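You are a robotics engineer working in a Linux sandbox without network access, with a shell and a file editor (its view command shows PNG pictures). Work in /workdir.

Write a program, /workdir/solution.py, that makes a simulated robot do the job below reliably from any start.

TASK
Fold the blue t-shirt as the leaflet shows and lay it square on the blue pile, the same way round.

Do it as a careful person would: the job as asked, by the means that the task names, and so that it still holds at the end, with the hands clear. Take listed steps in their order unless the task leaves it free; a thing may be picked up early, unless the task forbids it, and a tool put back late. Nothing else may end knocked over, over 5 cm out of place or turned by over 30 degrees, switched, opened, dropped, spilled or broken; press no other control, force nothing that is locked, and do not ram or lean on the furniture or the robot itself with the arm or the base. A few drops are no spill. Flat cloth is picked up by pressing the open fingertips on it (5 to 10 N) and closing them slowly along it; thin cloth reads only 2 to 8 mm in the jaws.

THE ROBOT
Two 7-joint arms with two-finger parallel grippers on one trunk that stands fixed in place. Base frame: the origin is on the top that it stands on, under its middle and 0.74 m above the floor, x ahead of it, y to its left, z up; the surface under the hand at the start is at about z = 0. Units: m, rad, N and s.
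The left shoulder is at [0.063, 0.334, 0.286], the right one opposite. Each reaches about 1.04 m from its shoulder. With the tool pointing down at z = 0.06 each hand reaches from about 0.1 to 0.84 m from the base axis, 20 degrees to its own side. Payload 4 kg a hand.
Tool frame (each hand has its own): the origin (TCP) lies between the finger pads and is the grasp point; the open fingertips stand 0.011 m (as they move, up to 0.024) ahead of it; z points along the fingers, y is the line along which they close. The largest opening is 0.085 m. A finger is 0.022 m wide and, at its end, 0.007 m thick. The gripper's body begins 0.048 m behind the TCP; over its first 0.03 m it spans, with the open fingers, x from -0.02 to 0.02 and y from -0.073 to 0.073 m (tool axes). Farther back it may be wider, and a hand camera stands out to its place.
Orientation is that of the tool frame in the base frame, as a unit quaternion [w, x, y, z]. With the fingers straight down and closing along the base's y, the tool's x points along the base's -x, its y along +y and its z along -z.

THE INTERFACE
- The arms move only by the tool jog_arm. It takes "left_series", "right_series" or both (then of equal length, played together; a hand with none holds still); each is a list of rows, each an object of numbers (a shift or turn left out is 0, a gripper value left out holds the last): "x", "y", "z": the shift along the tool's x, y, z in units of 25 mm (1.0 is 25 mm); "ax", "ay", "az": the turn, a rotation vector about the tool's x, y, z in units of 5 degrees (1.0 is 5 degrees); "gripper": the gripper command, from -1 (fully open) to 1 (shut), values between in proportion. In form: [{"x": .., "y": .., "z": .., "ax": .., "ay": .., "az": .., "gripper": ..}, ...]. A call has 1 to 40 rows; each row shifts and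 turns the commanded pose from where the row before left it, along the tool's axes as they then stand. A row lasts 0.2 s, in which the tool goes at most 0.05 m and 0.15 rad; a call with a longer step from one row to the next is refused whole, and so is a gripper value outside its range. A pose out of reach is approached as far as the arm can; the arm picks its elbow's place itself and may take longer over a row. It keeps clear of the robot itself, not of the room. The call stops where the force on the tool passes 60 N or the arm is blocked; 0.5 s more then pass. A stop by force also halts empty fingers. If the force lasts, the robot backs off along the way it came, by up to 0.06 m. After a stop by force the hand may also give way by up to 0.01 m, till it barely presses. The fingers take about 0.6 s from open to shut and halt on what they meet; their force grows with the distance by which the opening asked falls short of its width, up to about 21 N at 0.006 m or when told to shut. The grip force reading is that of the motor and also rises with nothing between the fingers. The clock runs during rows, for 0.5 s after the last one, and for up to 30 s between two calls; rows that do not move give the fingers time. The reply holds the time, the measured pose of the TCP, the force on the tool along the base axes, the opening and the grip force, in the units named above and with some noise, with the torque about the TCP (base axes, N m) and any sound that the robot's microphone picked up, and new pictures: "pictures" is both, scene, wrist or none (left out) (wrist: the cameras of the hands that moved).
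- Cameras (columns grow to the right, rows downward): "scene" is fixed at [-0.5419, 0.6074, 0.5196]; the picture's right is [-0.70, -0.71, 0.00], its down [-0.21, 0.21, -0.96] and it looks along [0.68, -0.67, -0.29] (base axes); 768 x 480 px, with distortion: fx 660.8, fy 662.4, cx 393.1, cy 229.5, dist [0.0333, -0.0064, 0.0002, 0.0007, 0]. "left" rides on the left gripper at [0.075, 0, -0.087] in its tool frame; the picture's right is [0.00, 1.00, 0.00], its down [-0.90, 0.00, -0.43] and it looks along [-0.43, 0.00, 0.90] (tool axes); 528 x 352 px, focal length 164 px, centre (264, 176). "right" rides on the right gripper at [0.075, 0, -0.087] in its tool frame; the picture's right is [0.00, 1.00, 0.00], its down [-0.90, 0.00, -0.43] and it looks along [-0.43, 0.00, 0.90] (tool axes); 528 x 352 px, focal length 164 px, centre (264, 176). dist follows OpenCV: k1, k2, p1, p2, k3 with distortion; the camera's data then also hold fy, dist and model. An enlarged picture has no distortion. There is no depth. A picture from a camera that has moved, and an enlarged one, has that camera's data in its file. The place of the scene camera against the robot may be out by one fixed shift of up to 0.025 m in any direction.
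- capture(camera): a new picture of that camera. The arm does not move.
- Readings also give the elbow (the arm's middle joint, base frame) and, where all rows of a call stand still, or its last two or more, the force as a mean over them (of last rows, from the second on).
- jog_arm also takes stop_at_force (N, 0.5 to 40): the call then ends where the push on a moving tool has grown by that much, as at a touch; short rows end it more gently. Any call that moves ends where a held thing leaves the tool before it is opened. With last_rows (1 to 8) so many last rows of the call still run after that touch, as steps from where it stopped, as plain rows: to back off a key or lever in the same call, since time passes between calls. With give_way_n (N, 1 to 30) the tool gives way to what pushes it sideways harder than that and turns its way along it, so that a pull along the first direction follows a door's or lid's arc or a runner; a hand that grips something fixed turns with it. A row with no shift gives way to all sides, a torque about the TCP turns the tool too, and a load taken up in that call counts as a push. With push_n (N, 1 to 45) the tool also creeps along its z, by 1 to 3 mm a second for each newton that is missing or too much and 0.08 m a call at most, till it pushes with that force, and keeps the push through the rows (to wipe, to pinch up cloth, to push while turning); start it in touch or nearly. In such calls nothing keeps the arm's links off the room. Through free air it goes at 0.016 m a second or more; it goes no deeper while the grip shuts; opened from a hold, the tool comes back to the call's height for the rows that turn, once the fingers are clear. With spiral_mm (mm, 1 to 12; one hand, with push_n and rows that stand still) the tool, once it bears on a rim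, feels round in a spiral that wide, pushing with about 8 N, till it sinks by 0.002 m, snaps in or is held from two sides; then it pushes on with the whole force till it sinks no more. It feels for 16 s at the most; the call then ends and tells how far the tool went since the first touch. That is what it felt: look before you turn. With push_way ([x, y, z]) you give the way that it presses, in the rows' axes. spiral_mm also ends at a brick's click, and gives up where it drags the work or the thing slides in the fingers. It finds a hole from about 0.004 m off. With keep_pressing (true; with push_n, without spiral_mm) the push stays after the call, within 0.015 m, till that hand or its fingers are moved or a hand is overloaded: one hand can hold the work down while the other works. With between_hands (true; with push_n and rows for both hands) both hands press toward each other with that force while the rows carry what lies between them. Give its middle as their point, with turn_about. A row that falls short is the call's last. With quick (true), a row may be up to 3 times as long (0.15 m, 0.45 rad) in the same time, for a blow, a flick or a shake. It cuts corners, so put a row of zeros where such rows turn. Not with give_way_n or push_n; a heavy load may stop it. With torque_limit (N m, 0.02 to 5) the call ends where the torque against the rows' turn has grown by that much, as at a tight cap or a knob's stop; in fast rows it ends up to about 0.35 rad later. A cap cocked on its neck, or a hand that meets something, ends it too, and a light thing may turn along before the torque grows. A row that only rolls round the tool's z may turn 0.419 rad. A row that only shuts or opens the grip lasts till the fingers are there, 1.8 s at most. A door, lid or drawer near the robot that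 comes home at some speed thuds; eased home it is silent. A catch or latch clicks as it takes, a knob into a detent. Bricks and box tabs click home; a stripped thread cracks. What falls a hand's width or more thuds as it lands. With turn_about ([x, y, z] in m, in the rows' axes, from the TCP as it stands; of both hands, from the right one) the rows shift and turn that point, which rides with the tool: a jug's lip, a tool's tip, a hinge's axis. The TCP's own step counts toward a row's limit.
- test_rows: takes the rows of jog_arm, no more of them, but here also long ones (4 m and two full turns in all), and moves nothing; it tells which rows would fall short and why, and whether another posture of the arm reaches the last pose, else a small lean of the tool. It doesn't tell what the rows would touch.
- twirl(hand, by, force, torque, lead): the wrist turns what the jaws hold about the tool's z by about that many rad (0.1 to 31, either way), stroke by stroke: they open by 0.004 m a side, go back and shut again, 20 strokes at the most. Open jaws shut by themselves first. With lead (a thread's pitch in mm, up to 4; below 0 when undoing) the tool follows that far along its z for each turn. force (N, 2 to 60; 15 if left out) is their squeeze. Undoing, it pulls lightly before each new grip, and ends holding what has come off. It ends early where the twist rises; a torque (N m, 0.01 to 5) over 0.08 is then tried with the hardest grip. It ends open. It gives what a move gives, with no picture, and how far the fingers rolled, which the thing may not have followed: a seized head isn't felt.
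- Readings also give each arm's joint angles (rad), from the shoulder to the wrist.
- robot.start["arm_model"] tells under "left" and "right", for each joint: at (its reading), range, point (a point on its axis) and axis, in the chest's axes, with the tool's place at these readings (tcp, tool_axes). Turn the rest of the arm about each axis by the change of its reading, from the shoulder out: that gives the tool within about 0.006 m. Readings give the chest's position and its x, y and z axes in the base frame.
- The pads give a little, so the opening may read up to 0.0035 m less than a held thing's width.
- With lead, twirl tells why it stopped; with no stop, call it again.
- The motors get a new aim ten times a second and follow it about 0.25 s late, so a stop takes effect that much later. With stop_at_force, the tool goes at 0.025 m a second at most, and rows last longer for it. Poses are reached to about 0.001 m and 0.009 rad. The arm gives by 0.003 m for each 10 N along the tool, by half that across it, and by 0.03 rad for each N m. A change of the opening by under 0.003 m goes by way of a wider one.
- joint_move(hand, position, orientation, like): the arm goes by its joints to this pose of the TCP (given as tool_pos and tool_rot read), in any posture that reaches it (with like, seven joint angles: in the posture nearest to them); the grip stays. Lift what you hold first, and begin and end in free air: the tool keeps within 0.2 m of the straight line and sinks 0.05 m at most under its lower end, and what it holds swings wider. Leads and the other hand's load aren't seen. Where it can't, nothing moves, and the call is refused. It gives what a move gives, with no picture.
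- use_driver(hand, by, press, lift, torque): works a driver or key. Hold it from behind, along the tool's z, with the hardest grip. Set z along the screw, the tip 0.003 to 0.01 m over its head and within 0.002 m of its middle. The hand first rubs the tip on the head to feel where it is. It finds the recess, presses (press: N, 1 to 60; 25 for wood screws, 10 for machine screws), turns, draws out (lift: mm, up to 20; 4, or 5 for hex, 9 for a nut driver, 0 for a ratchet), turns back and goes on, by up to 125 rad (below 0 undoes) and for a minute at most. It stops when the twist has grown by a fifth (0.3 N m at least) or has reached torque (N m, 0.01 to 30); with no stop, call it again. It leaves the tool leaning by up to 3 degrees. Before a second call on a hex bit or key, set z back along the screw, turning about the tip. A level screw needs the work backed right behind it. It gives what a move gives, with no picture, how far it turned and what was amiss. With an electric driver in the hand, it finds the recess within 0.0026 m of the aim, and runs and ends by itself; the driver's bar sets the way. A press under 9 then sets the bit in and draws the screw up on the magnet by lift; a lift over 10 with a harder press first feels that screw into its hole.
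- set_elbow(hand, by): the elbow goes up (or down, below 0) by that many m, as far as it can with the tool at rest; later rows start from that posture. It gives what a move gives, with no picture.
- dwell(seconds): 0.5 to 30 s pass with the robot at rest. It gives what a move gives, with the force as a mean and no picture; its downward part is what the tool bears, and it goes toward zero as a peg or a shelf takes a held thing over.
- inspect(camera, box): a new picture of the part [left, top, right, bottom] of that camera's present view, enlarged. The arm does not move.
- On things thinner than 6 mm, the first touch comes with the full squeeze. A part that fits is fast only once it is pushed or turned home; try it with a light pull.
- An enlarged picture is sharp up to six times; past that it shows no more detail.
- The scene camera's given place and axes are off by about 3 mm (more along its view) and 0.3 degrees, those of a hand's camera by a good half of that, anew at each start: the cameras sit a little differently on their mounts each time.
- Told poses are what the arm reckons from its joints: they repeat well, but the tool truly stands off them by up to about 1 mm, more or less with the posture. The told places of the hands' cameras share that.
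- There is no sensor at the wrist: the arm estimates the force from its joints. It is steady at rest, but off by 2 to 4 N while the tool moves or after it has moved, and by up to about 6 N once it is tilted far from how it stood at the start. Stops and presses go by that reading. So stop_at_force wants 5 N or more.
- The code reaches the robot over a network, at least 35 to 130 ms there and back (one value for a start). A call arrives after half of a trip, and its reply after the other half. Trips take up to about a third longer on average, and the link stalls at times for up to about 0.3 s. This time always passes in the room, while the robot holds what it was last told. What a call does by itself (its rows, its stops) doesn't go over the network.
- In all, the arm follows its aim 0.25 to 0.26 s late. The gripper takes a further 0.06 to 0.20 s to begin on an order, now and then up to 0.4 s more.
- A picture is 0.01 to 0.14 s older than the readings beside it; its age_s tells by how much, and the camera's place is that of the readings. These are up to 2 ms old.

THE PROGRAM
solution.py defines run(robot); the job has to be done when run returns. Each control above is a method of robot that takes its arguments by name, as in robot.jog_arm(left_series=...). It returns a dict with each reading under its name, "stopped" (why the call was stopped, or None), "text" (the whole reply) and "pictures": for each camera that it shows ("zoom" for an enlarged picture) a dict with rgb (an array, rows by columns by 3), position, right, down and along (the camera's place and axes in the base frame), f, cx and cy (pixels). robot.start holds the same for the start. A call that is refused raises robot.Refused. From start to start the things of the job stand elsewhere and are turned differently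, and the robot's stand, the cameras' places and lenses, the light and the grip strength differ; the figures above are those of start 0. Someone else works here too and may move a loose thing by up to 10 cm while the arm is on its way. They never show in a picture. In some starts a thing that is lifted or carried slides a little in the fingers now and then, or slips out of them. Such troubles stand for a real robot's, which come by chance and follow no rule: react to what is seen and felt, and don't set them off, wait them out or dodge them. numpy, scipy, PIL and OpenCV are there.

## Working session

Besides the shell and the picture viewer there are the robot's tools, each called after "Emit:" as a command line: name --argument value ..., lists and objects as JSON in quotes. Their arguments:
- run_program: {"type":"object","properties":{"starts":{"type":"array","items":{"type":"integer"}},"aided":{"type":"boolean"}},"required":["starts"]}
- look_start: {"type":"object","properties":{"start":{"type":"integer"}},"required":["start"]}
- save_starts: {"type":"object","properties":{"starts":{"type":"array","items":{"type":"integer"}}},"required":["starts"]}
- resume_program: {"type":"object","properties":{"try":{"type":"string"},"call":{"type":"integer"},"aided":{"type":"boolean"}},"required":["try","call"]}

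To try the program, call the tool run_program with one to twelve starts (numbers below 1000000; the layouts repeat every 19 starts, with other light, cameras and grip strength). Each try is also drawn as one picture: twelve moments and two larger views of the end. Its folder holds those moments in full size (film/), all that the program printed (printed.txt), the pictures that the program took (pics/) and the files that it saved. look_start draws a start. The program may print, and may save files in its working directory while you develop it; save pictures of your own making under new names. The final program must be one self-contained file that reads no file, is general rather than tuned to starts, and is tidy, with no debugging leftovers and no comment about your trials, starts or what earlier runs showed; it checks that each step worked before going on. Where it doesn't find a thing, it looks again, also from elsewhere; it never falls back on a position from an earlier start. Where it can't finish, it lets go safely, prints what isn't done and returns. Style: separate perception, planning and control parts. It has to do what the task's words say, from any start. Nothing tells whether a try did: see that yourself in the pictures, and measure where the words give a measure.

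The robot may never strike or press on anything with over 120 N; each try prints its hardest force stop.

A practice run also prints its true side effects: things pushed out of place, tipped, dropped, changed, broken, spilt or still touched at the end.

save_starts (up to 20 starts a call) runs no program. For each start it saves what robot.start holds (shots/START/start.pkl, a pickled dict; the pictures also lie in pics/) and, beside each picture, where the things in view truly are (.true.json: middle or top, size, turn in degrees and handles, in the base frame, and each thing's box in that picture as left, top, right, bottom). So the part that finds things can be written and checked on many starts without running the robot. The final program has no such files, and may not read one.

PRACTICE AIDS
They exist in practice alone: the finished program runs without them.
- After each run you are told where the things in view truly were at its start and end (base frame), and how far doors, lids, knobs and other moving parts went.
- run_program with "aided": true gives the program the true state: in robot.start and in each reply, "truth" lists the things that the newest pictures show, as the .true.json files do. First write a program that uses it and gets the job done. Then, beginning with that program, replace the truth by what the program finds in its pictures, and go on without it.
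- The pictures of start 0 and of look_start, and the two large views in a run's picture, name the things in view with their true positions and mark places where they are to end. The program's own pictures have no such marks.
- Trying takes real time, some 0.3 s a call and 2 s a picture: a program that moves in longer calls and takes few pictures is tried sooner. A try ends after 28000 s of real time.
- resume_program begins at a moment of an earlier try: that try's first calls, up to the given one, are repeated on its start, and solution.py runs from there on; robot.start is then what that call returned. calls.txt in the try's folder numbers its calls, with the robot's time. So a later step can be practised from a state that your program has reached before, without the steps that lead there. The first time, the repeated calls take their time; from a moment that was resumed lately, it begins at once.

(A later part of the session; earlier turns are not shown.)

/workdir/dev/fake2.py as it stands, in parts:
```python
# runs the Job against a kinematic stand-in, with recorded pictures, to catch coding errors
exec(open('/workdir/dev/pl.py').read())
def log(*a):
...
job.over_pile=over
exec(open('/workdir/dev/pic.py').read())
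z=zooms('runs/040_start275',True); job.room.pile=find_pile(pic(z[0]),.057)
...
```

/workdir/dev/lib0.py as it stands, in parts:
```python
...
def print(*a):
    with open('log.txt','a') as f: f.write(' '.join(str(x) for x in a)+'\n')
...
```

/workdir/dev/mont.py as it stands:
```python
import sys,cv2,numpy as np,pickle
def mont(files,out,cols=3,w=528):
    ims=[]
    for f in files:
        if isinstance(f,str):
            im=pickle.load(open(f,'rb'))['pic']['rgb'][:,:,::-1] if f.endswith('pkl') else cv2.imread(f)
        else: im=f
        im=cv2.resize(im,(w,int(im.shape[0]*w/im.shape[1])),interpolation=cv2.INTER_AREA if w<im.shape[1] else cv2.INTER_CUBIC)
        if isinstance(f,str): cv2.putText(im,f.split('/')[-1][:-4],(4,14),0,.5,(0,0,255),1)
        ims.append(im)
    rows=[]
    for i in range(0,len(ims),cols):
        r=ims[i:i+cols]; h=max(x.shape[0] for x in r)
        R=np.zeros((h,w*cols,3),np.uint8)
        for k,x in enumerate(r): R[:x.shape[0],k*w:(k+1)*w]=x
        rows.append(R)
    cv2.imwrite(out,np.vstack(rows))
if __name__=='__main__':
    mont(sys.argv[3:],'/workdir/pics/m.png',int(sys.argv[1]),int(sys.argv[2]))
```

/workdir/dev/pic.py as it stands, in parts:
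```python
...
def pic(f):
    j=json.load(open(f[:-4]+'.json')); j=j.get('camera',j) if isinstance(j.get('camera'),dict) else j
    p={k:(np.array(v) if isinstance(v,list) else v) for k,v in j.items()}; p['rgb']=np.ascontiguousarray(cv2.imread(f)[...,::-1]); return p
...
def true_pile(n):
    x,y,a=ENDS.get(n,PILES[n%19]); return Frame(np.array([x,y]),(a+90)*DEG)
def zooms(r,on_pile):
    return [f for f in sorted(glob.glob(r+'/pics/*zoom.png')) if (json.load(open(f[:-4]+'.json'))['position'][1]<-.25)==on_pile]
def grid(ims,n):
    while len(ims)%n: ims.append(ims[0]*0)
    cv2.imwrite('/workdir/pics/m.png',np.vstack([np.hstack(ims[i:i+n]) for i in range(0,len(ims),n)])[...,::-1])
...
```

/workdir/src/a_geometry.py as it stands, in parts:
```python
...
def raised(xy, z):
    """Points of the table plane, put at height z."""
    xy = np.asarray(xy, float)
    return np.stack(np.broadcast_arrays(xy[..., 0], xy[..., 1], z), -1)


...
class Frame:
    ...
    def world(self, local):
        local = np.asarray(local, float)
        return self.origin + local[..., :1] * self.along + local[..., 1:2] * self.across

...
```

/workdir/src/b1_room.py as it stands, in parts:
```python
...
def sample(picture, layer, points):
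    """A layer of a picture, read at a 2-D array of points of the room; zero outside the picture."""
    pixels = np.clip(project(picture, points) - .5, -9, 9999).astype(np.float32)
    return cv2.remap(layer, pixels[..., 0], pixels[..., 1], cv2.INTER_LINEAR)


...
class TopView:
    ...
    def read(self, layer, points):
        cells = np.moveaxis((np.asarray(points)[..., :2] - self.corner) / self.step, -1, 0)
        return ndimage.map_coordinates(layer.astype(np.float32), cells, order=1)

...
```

View /workdir/pics/m.png

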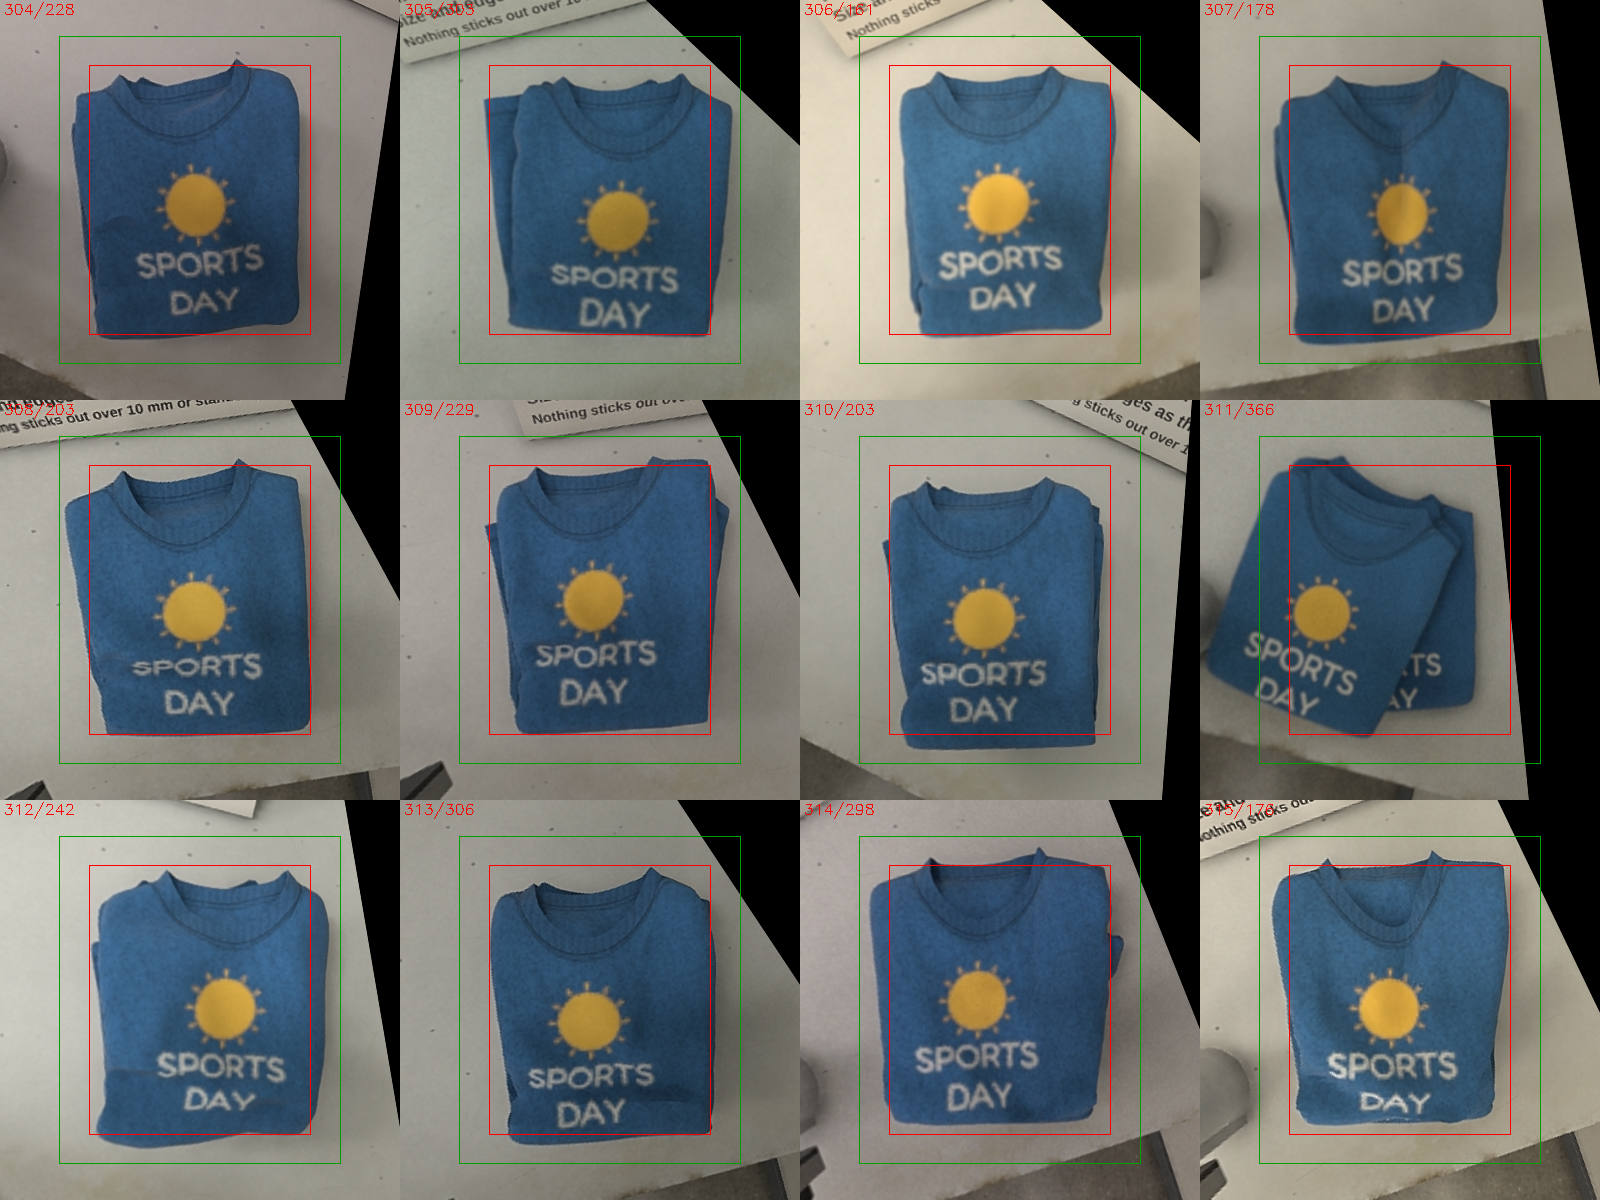

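View /workdir/runs/041_start311/film.png

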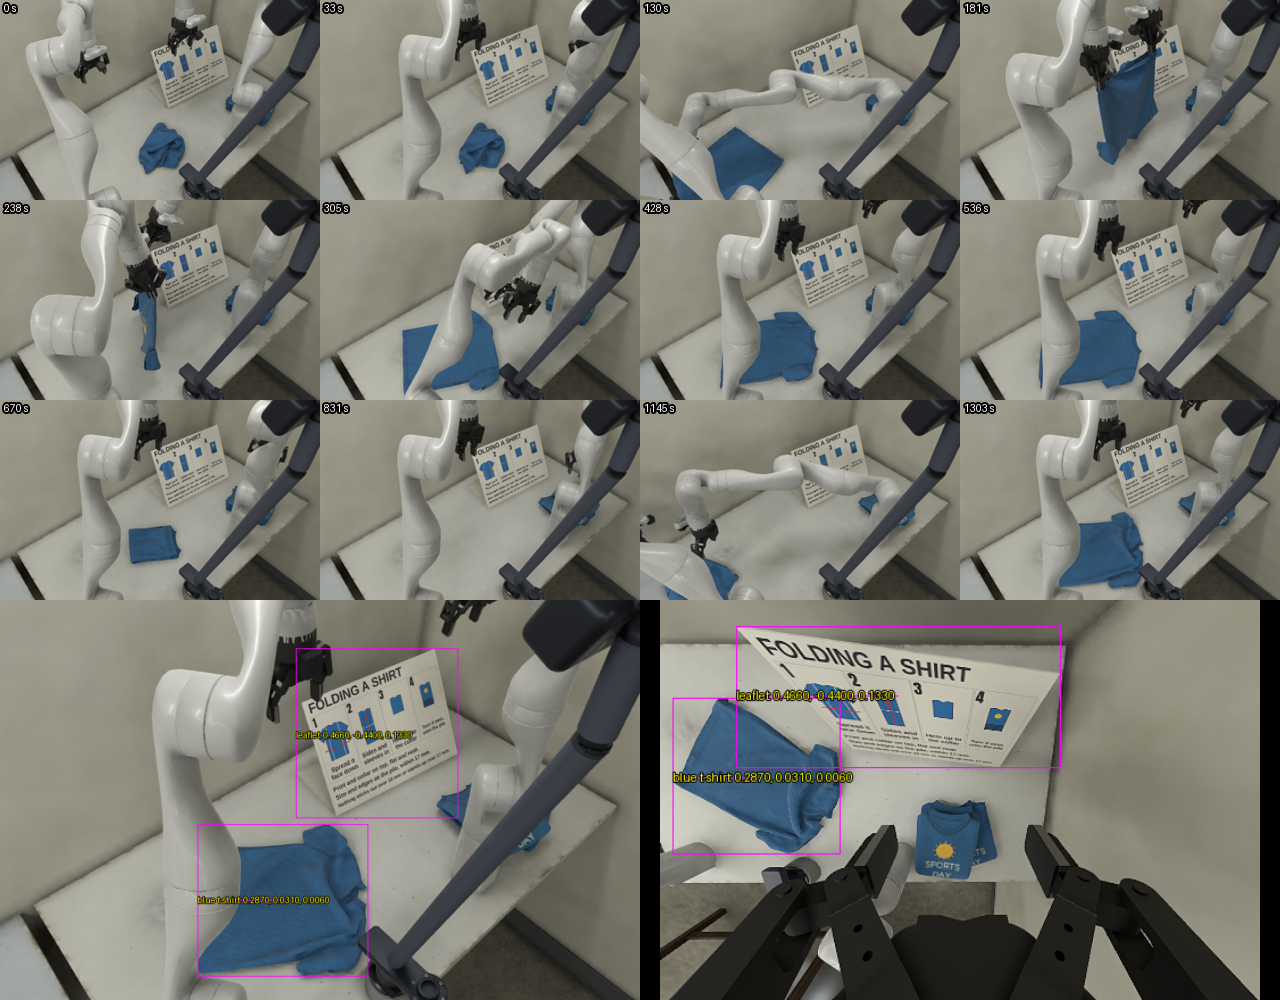

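```bash
cd /workdir && cat > dev/t48.py <<'E'
exec(open('/workdir/dev/pl.py').read()); exec(open('/workdir/dev/pic.py').read())
r='runs/041_start311'; z=zooms(r,True); print([f[-12:-9] for f in z]); F=true_pile(311); ims=[];px=400
for f in z:
    p=pic(f); g=np.linspace(.21,-.21,px); im=np.ascontiguousarray(sample(p,p['rgb'],raised(F.world(np.stack(np.meshgrid(g,g,indexing='ij'),-1)),.065)))
    to=lambda l:np.round((.21-np.array(l)[:,::-1])/.42*(px-1)).astype(np.int32); sq=np.array([(1,1),(1,-1),(-1,-1),(-1,1)])
    cv2.polylines(im,[to(sq*(.1145,.0945))],True,(255,0,0),1); cv2.putText(im,f[-12:-9],(3,14),0,.5,(255,0,0),1); ims.append(im)
grid(ims,4)
E
python dev/t48.py; awk '$2>660 && $2<900' runs/041_start311/calls.txt | tr '\n' ';'; ls runs/041_start311/film; ls runs/041_start311/pics | grep png | awk -F_ '$1>255 && $1<370' | tr '\n' ' '
```

```text
['009', '279', '297', '303', '305', '319', '333', '347', '364', '366']
236 660.9 s joint_move;237 663.5 s joint_move;238 665.3 s joint_move;239 666.4 s jog_arm;240 666.5 s capture;241 666.6 s inspect;242 669.6 s joint_move;243 669.7 s inspect;244 678.6 s joint_move;245 683.7 s joint_move;246 685.1 s joint_move;247 686.6 s jog_arm;248 686.6 s capture;249 686.7 s capture;250 688.1 s jog_arm;251 690.7 s jog_arm;252 697.7 s jog_arm;253 702.6 s jog_arm;254 707.1 s jog_arm;255 708.8 s jog_arm;256 710.7 s jog_arm;257 712.3 s jog_arm;258 717.7 s joint_move;259 722.4 s joint_move;260 722.4 s inspect;261 723.2 s jog_arm;262 726.2 s joint_move;263 727.6 s jog_arm;264 727.6 s capture;265 727.7 s capture;266 727.9 s inspect;267 730.8 s joint_move;268 730.8 s inspect;269 736.8 s joint_move;270 740.6 s joint_move;271 741.5 s jog_arm;272 742.9 s jog_arm;273 745.4 s jog_arm;274 751.8 s jog_arm;275 752.5 s jog_arm;276 753.7 s jog_arm;277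 755.0 s jog_arm;278 756.2 s jog_arm;279 759.9 s joint_move;280 762.5 s joint_move;281 762.5 s inspect;282 770.0 s joint_move;283 774.9 s joint_move;284 775.9 s jog_arm;285 777.3 s jog_arm;286 780.7 s jog_arm;287 787.6 s jog_arm;288 788.3 s jog_arm;289 789.5 s jog_arm;290 790.7 s jog_arm;291 791.8 s jog_arm;292 795.3 s joint_move;293 800.0 s joint_move;294 800.0 s inspect;295 806.0 s joint_move;296 809.9 s joint_move;297 811.3 s jog_arm;298 812.7 s jog_arm;299 816.3 s jog_arm;300 823.2 s jog_arm;301 823.9 s jog_arm;302 825.1 s jog_arm;303 826.4 s jog_arm;304 827.5 s jog_arm;305 831.5 s joint_move;306 834.0 s joint_move;307 834.0 s inspect;308 841.4 s joint_move;309 845.9 s joint_move;310 846.8 s jog_arm;311 848.2 s jog_arm;312 851.9 s jog_arm;313 858.2 s jog_arm;314 863.0 s jog_arm;315 865.5 s jog_arm;316 866.3 s jog_arm;317 867.0 s jog_arm;318 872.9 s jog_arm;319 874.3 s jog_arm;320 876.2 s jog_arm;321 881.8 s joint_move;322 887.6 s joint_move;323 887.6 s inspect;324 888.9 s joint_move;325 889.0 s inspect;00_0s.png
01_33s.png
02_130s.png
03_181s.png
04_238s.png
05_305s.png
06_428s.png
07_536s.png
08_670s.png
09_831s.png
10_1145s.png
11_1303s.png
256_left.png 257_zoom.png 263_left.png 264_right.png 275_left.png 276_zoom.png 279_zoom.png 284_left.png 285_right.png 297_zoom.png 301_left.png 302_right.png 303_zoom.png 305_zoom.png 319_zoom.png 333_zoom.png 347_zoom.png 364_zoom.png 366_zoom.png 
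```

View /workdir/pics/m.png

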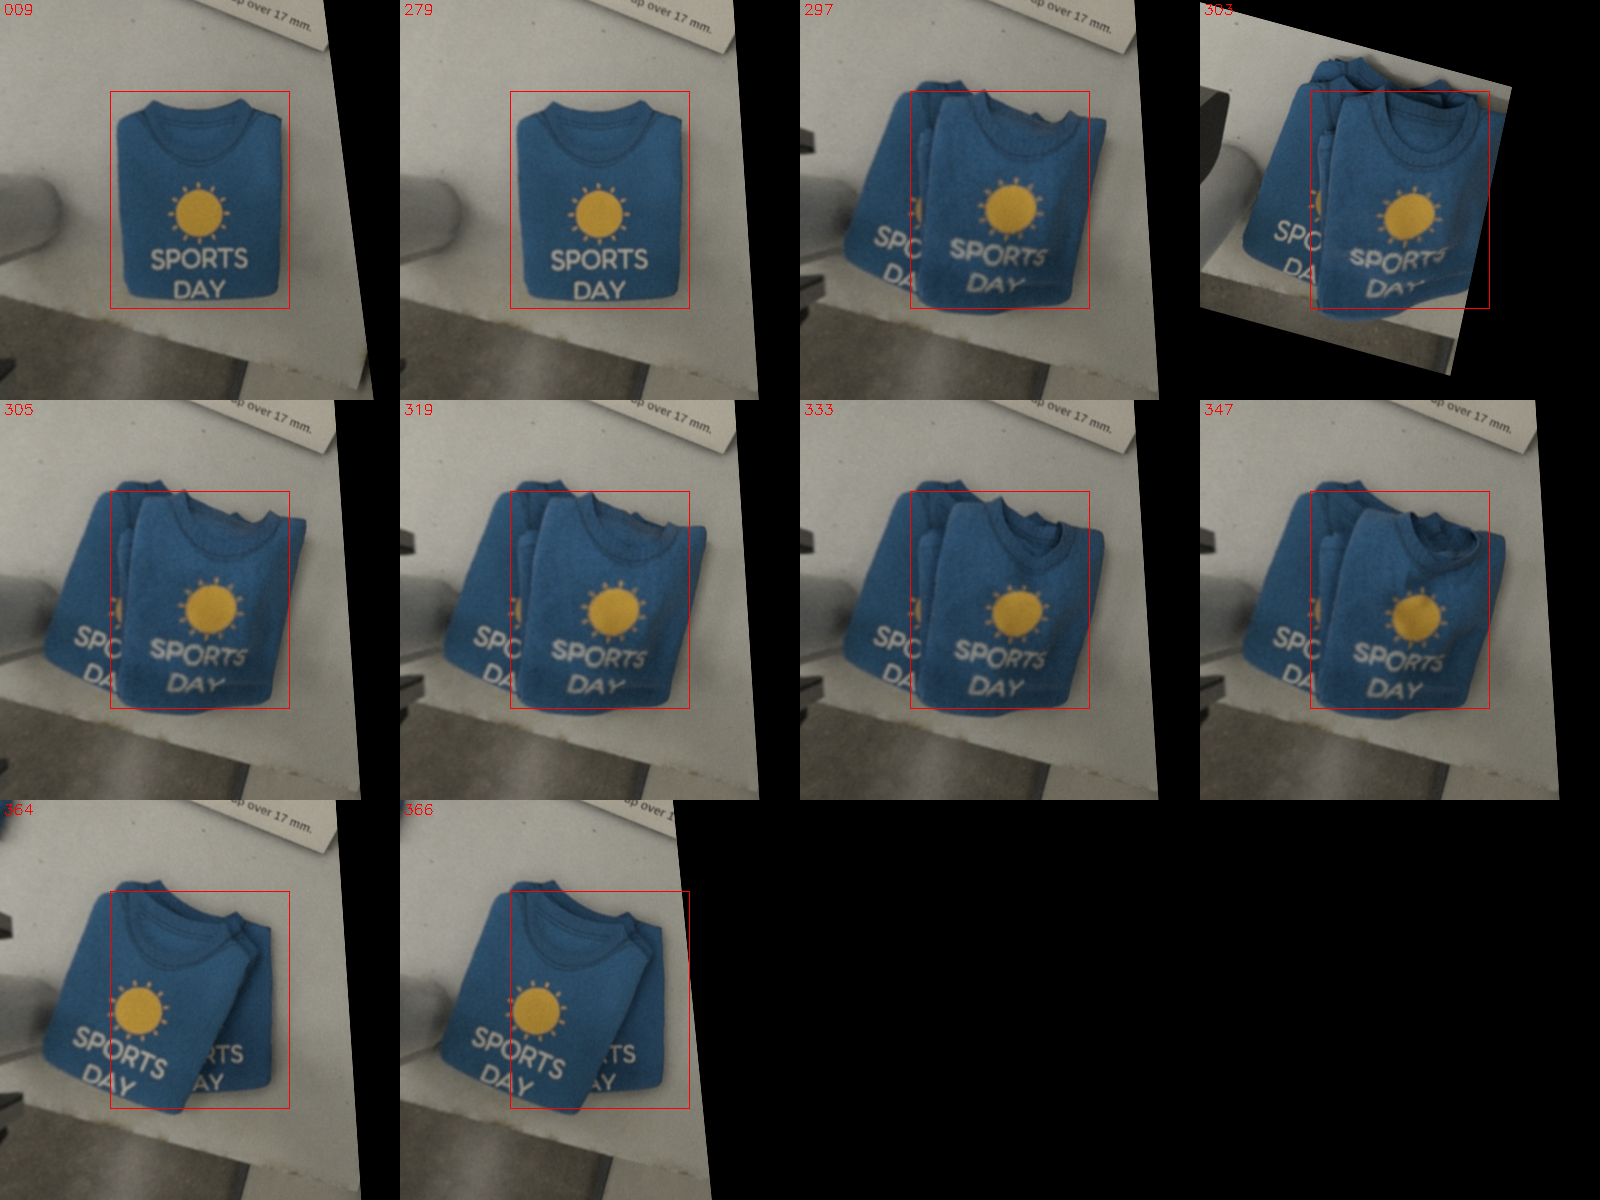

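```bash
cd /workdir && python - <<'E'
import cv2,numpy as np,json
r='runs/041_start311/pics/'
ims=[cv2.resize(cv2.imread(r+n+'.png'),None,fx=1.6,fy=1.6,interpolation=cv2.INTER_CUBIC) for n in('284_left','285_right','275_left','301_left')]
cv2.imwrite('pics/m.png',np.vstack([np.hstack(ims[:2]),np.hstack(ims[2:])]))
print(open(r+'285_right.json').read()[:600])
E
ls runs/041_start311; cat dev/t36.py dev/t31.py; sed -n 1,128p src/c_arms.py; sed -n 193,245p src/c_arms.py
```

```text
{"position": [0.4897, -0.0305, 0.1441], "right": [-0.5176, -0.853, 0.0669], "down": [-0.6213, 0.4286, 0.656], "along": [-0.5882, 0.298, -0.7518], "f": 164.1, "cx": 264.0, "cy": 176.0, "age_s": 0.041}
calls.txt
film
film.png
pics
printed.txt
solution.py
exec(open('/workdir/dev/pl.py').read())
for d in sys.argv[1:]:
  P,place=from_run(d); pile=P.room.pile; pile.top=.057; packet=Pile(None,np.array([.22,.19]),0)
  for off in((.04,-.006,3),(.03,.012,-4),(.04,.015,6),(.02,-.012,0)):
    fr=Frame(pile.frame.world(off[:2]),pile.frame.angle+off[2]*DEG); pl=P.plan(square_up(fr,packet,pile)); h,=pl.pinches; q=pl.postures[h]
    print(d[-3:],off,h,'%.0f'%pl.price,'w %.3f'%pile.frame.local(pl.pinches[h].held)[1],q[1].round(2),'move %.2f'%np.abs(np.diff(q,axis=0)).max(),[np.degrees(np.arcsin(-R[:2,2]@np.array([pile.frame.along,pile.frame.across]).T)).round().tolist() for p,R in(pl.poses[h][1],pl.poses[h][-3])])
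exec(open('/workdir/dev/pl.py').read()); exec(open('/workdir/dev/pic.py').read())
def log(*a):
    if a[0]=='ONPILE': print(*[np.round(x,3).tolist() if isinstance(x,(np.ndarray,float)) else x for x in a])
for a in sys.argv[1:]:
    d,t,p0,p1=a.split(':'); P,place=from_final(d); g=lambda k:pic('runs/%s/pics/%03d_zoom.png'%(d,int(k)))
    pile=P.room.pile=find_pile(g(p0),P.room.pile.top); T=true_pile(int(d[-3:])); print(d,'pile err',T.local(pile.frame.origin),wrap(pile.frame.angle-T.angle)/DEG,'top',pile.top,pile.size)
    c=find_cloth(g(t),P.room); packet=Pile(*box_round(c.outline,place.angle),0.)
    def show(pl):
        print(type(pl.stroke).__name__,'%.0f'%pl.price,pl.mode,pl.settings,why(P,pl))
        for h in pl.pinches:
            for i in (1,-3): p,R=pl.poses[h][i]; tip=p+TIP*R[:,2]; print('  ',h,i,pile.frame.local(tip),'z %.3f'%tip[2],'lean',(np.degrees(np.arcsin(-R[:2,2]@np.array([pile.frame.along,pile.frame.across]).T))).round(),'cam %.0f'%(wrap(bearing(R[:,0])-pile.frame.angle)/DEG))
    show(P.plan(TurnOver(packet,pile,c.edge)))
    fr,j=find_on_pile(g(p1),pile,packet); s=square_up(fr,packet,pile)
    if s: show(P.plan(s))
# ======================================================================================================================
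# Planning: the arms and the room
# ======================================================================================================================

TIP = .024
FINGER_WIDTH, FINGER_THICKNESS = .022, .007
# Spheres that cover a hand and its wrist: x, y, z in the tool frame, and the radius.
HAND_SPHERES = np.array([
    (0, 0, .005, .018), (0, .025, -.03, .022), (0, -.025, -.03, .022), (0, .048, -.068, .022), (0, -.048, -.068, .022),
    (0, 0, -.11, .045), (.08, 0, -.102, .025), (-.035, 0, -.106, .027), (.058, .026, -.156, .024),
    (.058, -.026, -.156, .024), (0, 0, -.16, .04), (0, 0, -.21, .04), (0, 0, -.26, .045), (0, 0, -.31, .058)])
# Spheres that cover an arm: their shares of the shoulder, the elbow and the wrist, the offset along the elbow's axis, the radius.
LINK_SPHERES = np.array([
    (.6, .4, 0, 0, .053), (.5, .5, 0, 0, .05), (.38, .62, 0, 0, .05), (.26, .74, 0, 0, .053), (.14, .86, 0, 0, .06),
    (0, 1, 0, .033, .057), (0, 1, 0, -.033, .057), (0, .84, .16, 0, .061), (0, .7, .3, 0, .055), (0, .56, .44, 0, .05),
    (0, .42, .58, 0, .047), (0, .28, .72, 0, .046), (0, .14, .86, 0, .048)])
RADII = np.r_[HAND_SPHERES[:, 3], LINK_SPHERES[:, 4]]
# The robot picks its elbow's place itself, so the links may stray this far from their planned places.
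STRAY = np.r_[np.zeros(len(HAND_SPHERES)), .025 * LINK_SPHERES[:, 1]]
# Nearer than this to a joint's stop, the robot swings its elbow away.
JOINT_MARGINS = np.array([.35, .15, .35, .08, .35, .1, .35])
COLUMNS = np.array([(.06, .33), (.06, -.33)])
# The robot's fixed parts as capsules (end, end, radius): the mast with its foot, bracket and head, and the arms' columns.
TRUNK = [((0, 0, 0), (0, 0, .09), .053), ((.045, 0, .1), (-.12, 0, .1), .035), ((-.005, 0, .13), (-.26, 0, .8), .037),
         ((-.12, 0, .8), (-.27, 0, .8), .07), *[((x, y, 0), (x, y, .2), .05) for x, y in COLUMNS.tolist()],
         *[((x, y, .25), (x, y, .295), .072) for x, y in COLUMNS.tolist()]]
# Where the hands wait. From there the left camera overlooks the table in front of the robot.
REST = {'left': (np.array([.32, -.045, .48]), tool_frame(0.)),
        'right': (np.array([.34, -.52, .45]), tool_frame(0., (-10 * DEG, 0.)))}


class Arm:
    """Kinematics of one arm, for whole batches of postures."""

    def __init__(self, model, chest, chest_axes):
        chest_axes = np.array(chest_axes)
        self.at = np.array(model['at'])
        self.low, self.high = np.array(model['range']).T
        points = np.array(chest) + np.array(model['point'] + [model['tcp']]) @ chest_axes
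        self.base, self.links = points[0], np.diff(points, axis=0)
        self.axes = unit(np.array(model['axis']) @ chest_axes)
        self.tool = Rotation.from_matrix((np.array(model['tool_axes']) @ chest_axes).T).as_matrix()
        self.skews = np.array([np.cross(np.eye(3), axis) for axis in self.axes])
        joints, axes, self.upright_tool = (part[0] for part in self.frames(np.zeros((1, 7))))
        self.signs = np.sign(axes.sum(1))
        self.shoulder = raised(self.base, joints[1, 2])
        self.upper, self.fore, self.hand = np.diff(joints[[1, 3, 5, 7], 2])

    def frames(self, q):
        """The joints' places followed by the TCP, the joints' axes, and the tool's rotation."""
        change = (q - self.at)[:, :, None, None]
        turns = np.eye(3) + np.sin(change) * self.skews + (1 - np.cos(change)) * (self.skews @ self.skews)
        joints, axes = np.empty((len(q), 8, 3)), np.empty((len(q), 7, 3))
        joints[:, 0], rotation = self.base, np.eye(3)
        for i in range(7):
            rotation = rotation @ turns[:, i]
            axes[:, i] = rotation @ self.axes[i]
            joints[:, i + 1] = joints[:, i] + rotation @ self.links[i]
        return joints, axes, rotation @ self.tool

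    def pose(self, q):
        joints, _, rotation = self.frames(q[None])
        return joints[0, 7], rotation[0]

    def step(self, q, position, rotation):
        """The least joint motion toward a pose, as the robot itself takes it."""
        joints, axes, now = self.frames(q)
        spin = rotation @ now.swapaxes(1, 2)
        spin = (spin - spin.swapaxes(1, 2))[:, [2, 0, 1], [1, 2, 0]] / 2
        error = np.concatenate([position - joints[:, 7], .3 * spin], 1)
        jacobian = np.concatenate([np.cross(axes, joints[:, 7:] - joints[:, :7]), .3 * axes], 2)
        weights = np.linalg.solve(jacobian.swapaxes(1, 2) @ jacobian + 2e-4 * np.eye(6), error[..., None])
        change = (jacobian @ weights)[..., 0]
        return q + change / np.maximum(np.abs(change).max(1, keepdims=True) / .5, 1)

    def stretch(self, position, rotation):
        """The distance from the shoulder to the wrist, as a share of the straight arm."""
        return length(position - self.hand * rotation[..., 2] - self.shoulder) / (self.upper + self.fore)

    def within_reach(self, position, rotation):
        """The pose's position, drawn toward the shoulder where the arm is too short for it."""
        line = position - self.hand * rotation[..., 2] - self.shoulder
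        return position - line * np.maximum(1 - .992 / self.stretch(position, rotation), 0)[..., None]

    def posture(self, position, rotation, swivel):
        """Joint angles for poses, with the elbow swung by `swivel` from its highest place."""
        position = self.within_reach(position, rotation)
        line = position - self.hand * rotation[..., 2] - self.shoulder
        reach, line = length(line)[:, None], unit(line)
        side = unit(np.cross(UP, line))
        out = np.cos(swivel)[:, None] * np.cross(line, side) + np.sin(swivel)[:, None] * side
        foot = (reach ** 2 + self.upper ** 2 - self.fore ** 2) / (2 * reach)
        upper = foot * line + np.sqrt(np.maximum(self.upper ** 2 - foot ** 2, 1e-6)) * out
        fore = unit(reach * line - upper)
        upper = unit(upper)
        hinge = unit(np.cross(upper, fore))
        upper_frame = np.stack([np.cross(hinge, upper), hinge, upper], -1)
        fore_frame = np.stack([np.cross(hinge, fore), hinge, fore], -1)
        q = np.column_stack([*self.ball_angles(upper_frame, 2), np.arccos((upper * fore).sum(1)),
                             *self.ball_angles(fore_frame.swapaxes(1, 2) @ rotation @ self.upright_tool.T, 0)])
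        q = q * self.signs
        for _ in range(2):
            q = self.step(q, position, rotation)
        return q

    @staticmethod
    def ball_angles(rotation, small):
        """The z-y-z angles of rotations, on the branch that keeps the angle numbered `small` away from its stops."""
        first, last = bearing(rotation[:, :, 2]), bearing(rotation[:, 2] * (-1, 1, 1))
        angles = np.array([first, np.arccos(np.clip(rotation[:, 2, 2], -1, 1)), last])
        other = np.array([wrap(first + math.pi), -angles[1], wrap(last + math.pi)])
        return np.where(np.abs(angles[small]) > 2.4, other, angles)

    def spheres(self, q):
        joints, axes, rotation = self.frames(q.reshape(-1, 7))
        hand = joints[:, 7:] + HAND_SPHERES[:, :3] @ rotation.swapaxes(1, 2)
        centres = np.concatenate([hand, LINK_SPHERES[:, :4] @ np.hstack([joints[:, [1, 3, 5]], axes[:, 3:4]])], 1)
        return centres.reshape(q.shape[:-1] + (-1, 3)).astype(np.float32)

    def room_in_joints(self, q):
        return np.minimum(q - self.low, self.high - q)


def between(first, second):
    """The least gap between the spheres of two arms."""
    squares = (first ** 2).sum(-1)[..., None] + (second ** 2).sum(-1)[..., None, :] - 2 * first @ second.swapaxes(-1, -2)
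    return (np.sqrt(np.maximum(squares, 0)) - (RADII[:, None] + RADII).astype(np.float32)).min((-1, -2))

        self.postures = np.vstack([known[:2], vias[(self.gaps(arm.spheres(vias)) > clearance).all(0)][:count]])
        self.centres = arm.spheres(self.postures)
        self.costs = length((self.postures[:, None] - self.postures) * (1, 1, 1, 1, 1, 1, .6))
        self.costs += .5 * (self.costs > 0)
        self.lines_from = functools.cache(lambda number: self.lines(number, slice(None), 8))

    def gaps(self, centres):
        return np.concatenate([self.room.gaps(centres), [centres[..., 0, 2] - .08]])

    def stays_clear(self, gaps):
        """Whether gaps along lines stay wide, or at least about as wide as at the lines' ends."""
        return gaps.min(-1) >= np.minimum(gaps[..., [0, -1]].min(-1) - .003, .85 * self.clearance)

    def lines(self, first, others, count):
        """The arm's spheres along the lines from one posture to others, and which of the lines stay clear of the room."""
        centres = self.arm.spheres(np.linspace(self.postures[first], self.postures[others], count, axis=-2))
        return centres, self.stays_clear(self.gaps(centres)).all(0)

    def passable(self, lines, other_arm):
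        centres, clear = lines
        return clear & self.stays_clear(between(centres, other_arm))


def find_route(maps):
    """Moves of one arm at a time that take both from their starts to their goals; None if none are found soon.

    A narrow place is easier to find from within, so the search is tried from both ends.
    """
    def search(start, goal):
        queue, ways = [(0., 0., start, None, None)], {}
        while queue and goal not in ways and len(ways) < 120:
            _, cost, state, before, k = heapq.heappop(queue)
            if state in ways or before and not maps[k].passable(maps[k].lines(before[k], state[k], 50),
                                                                maps[1 - k].centres[state[1 - k]]):
                continue
            ways[state] = ways.get(before, []) + [state]
            for k, own in enumerate(maps):
                for number in np.flatnonzero(own.passable(own.lines_from(state[k]), maps[1 - k].centres[state[1 - k]])):
                    after = (state[0], number) if k else (number, state[1])
                    spent = cost + own.costs[state[k], number] + closeness[after]
                    if after not in ways and spent < np.inf:
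                        ahead = maps[0].costs[after[0], goal[0]] + maps[1].costs[after[1], goal[1]]
                        heapq.heappush(queue, (spent + 1.5 * ahead, spent, after, state, k))
        return ways.get(goal, [])

    apart = between(maps[0].centres[:, None], maps[1].centres)
    closeness = np.where(apart < min(.04, apart[0, 0], apart[1, 1]), np.inf, np.maximum(.05 - apart, 0) / .015)
    closeness[0, 0] = closeness[1, 1] = 0
    way = search((0, 0), (1, 1)) or search((1, 1), (0, 0))[::-1]
    return [(hand, own.postures[number]) for before, after in zip(way, way[1:])
            for hand, own, old, number in zip(HANDS, maps, before, after) if number != old] or None
```

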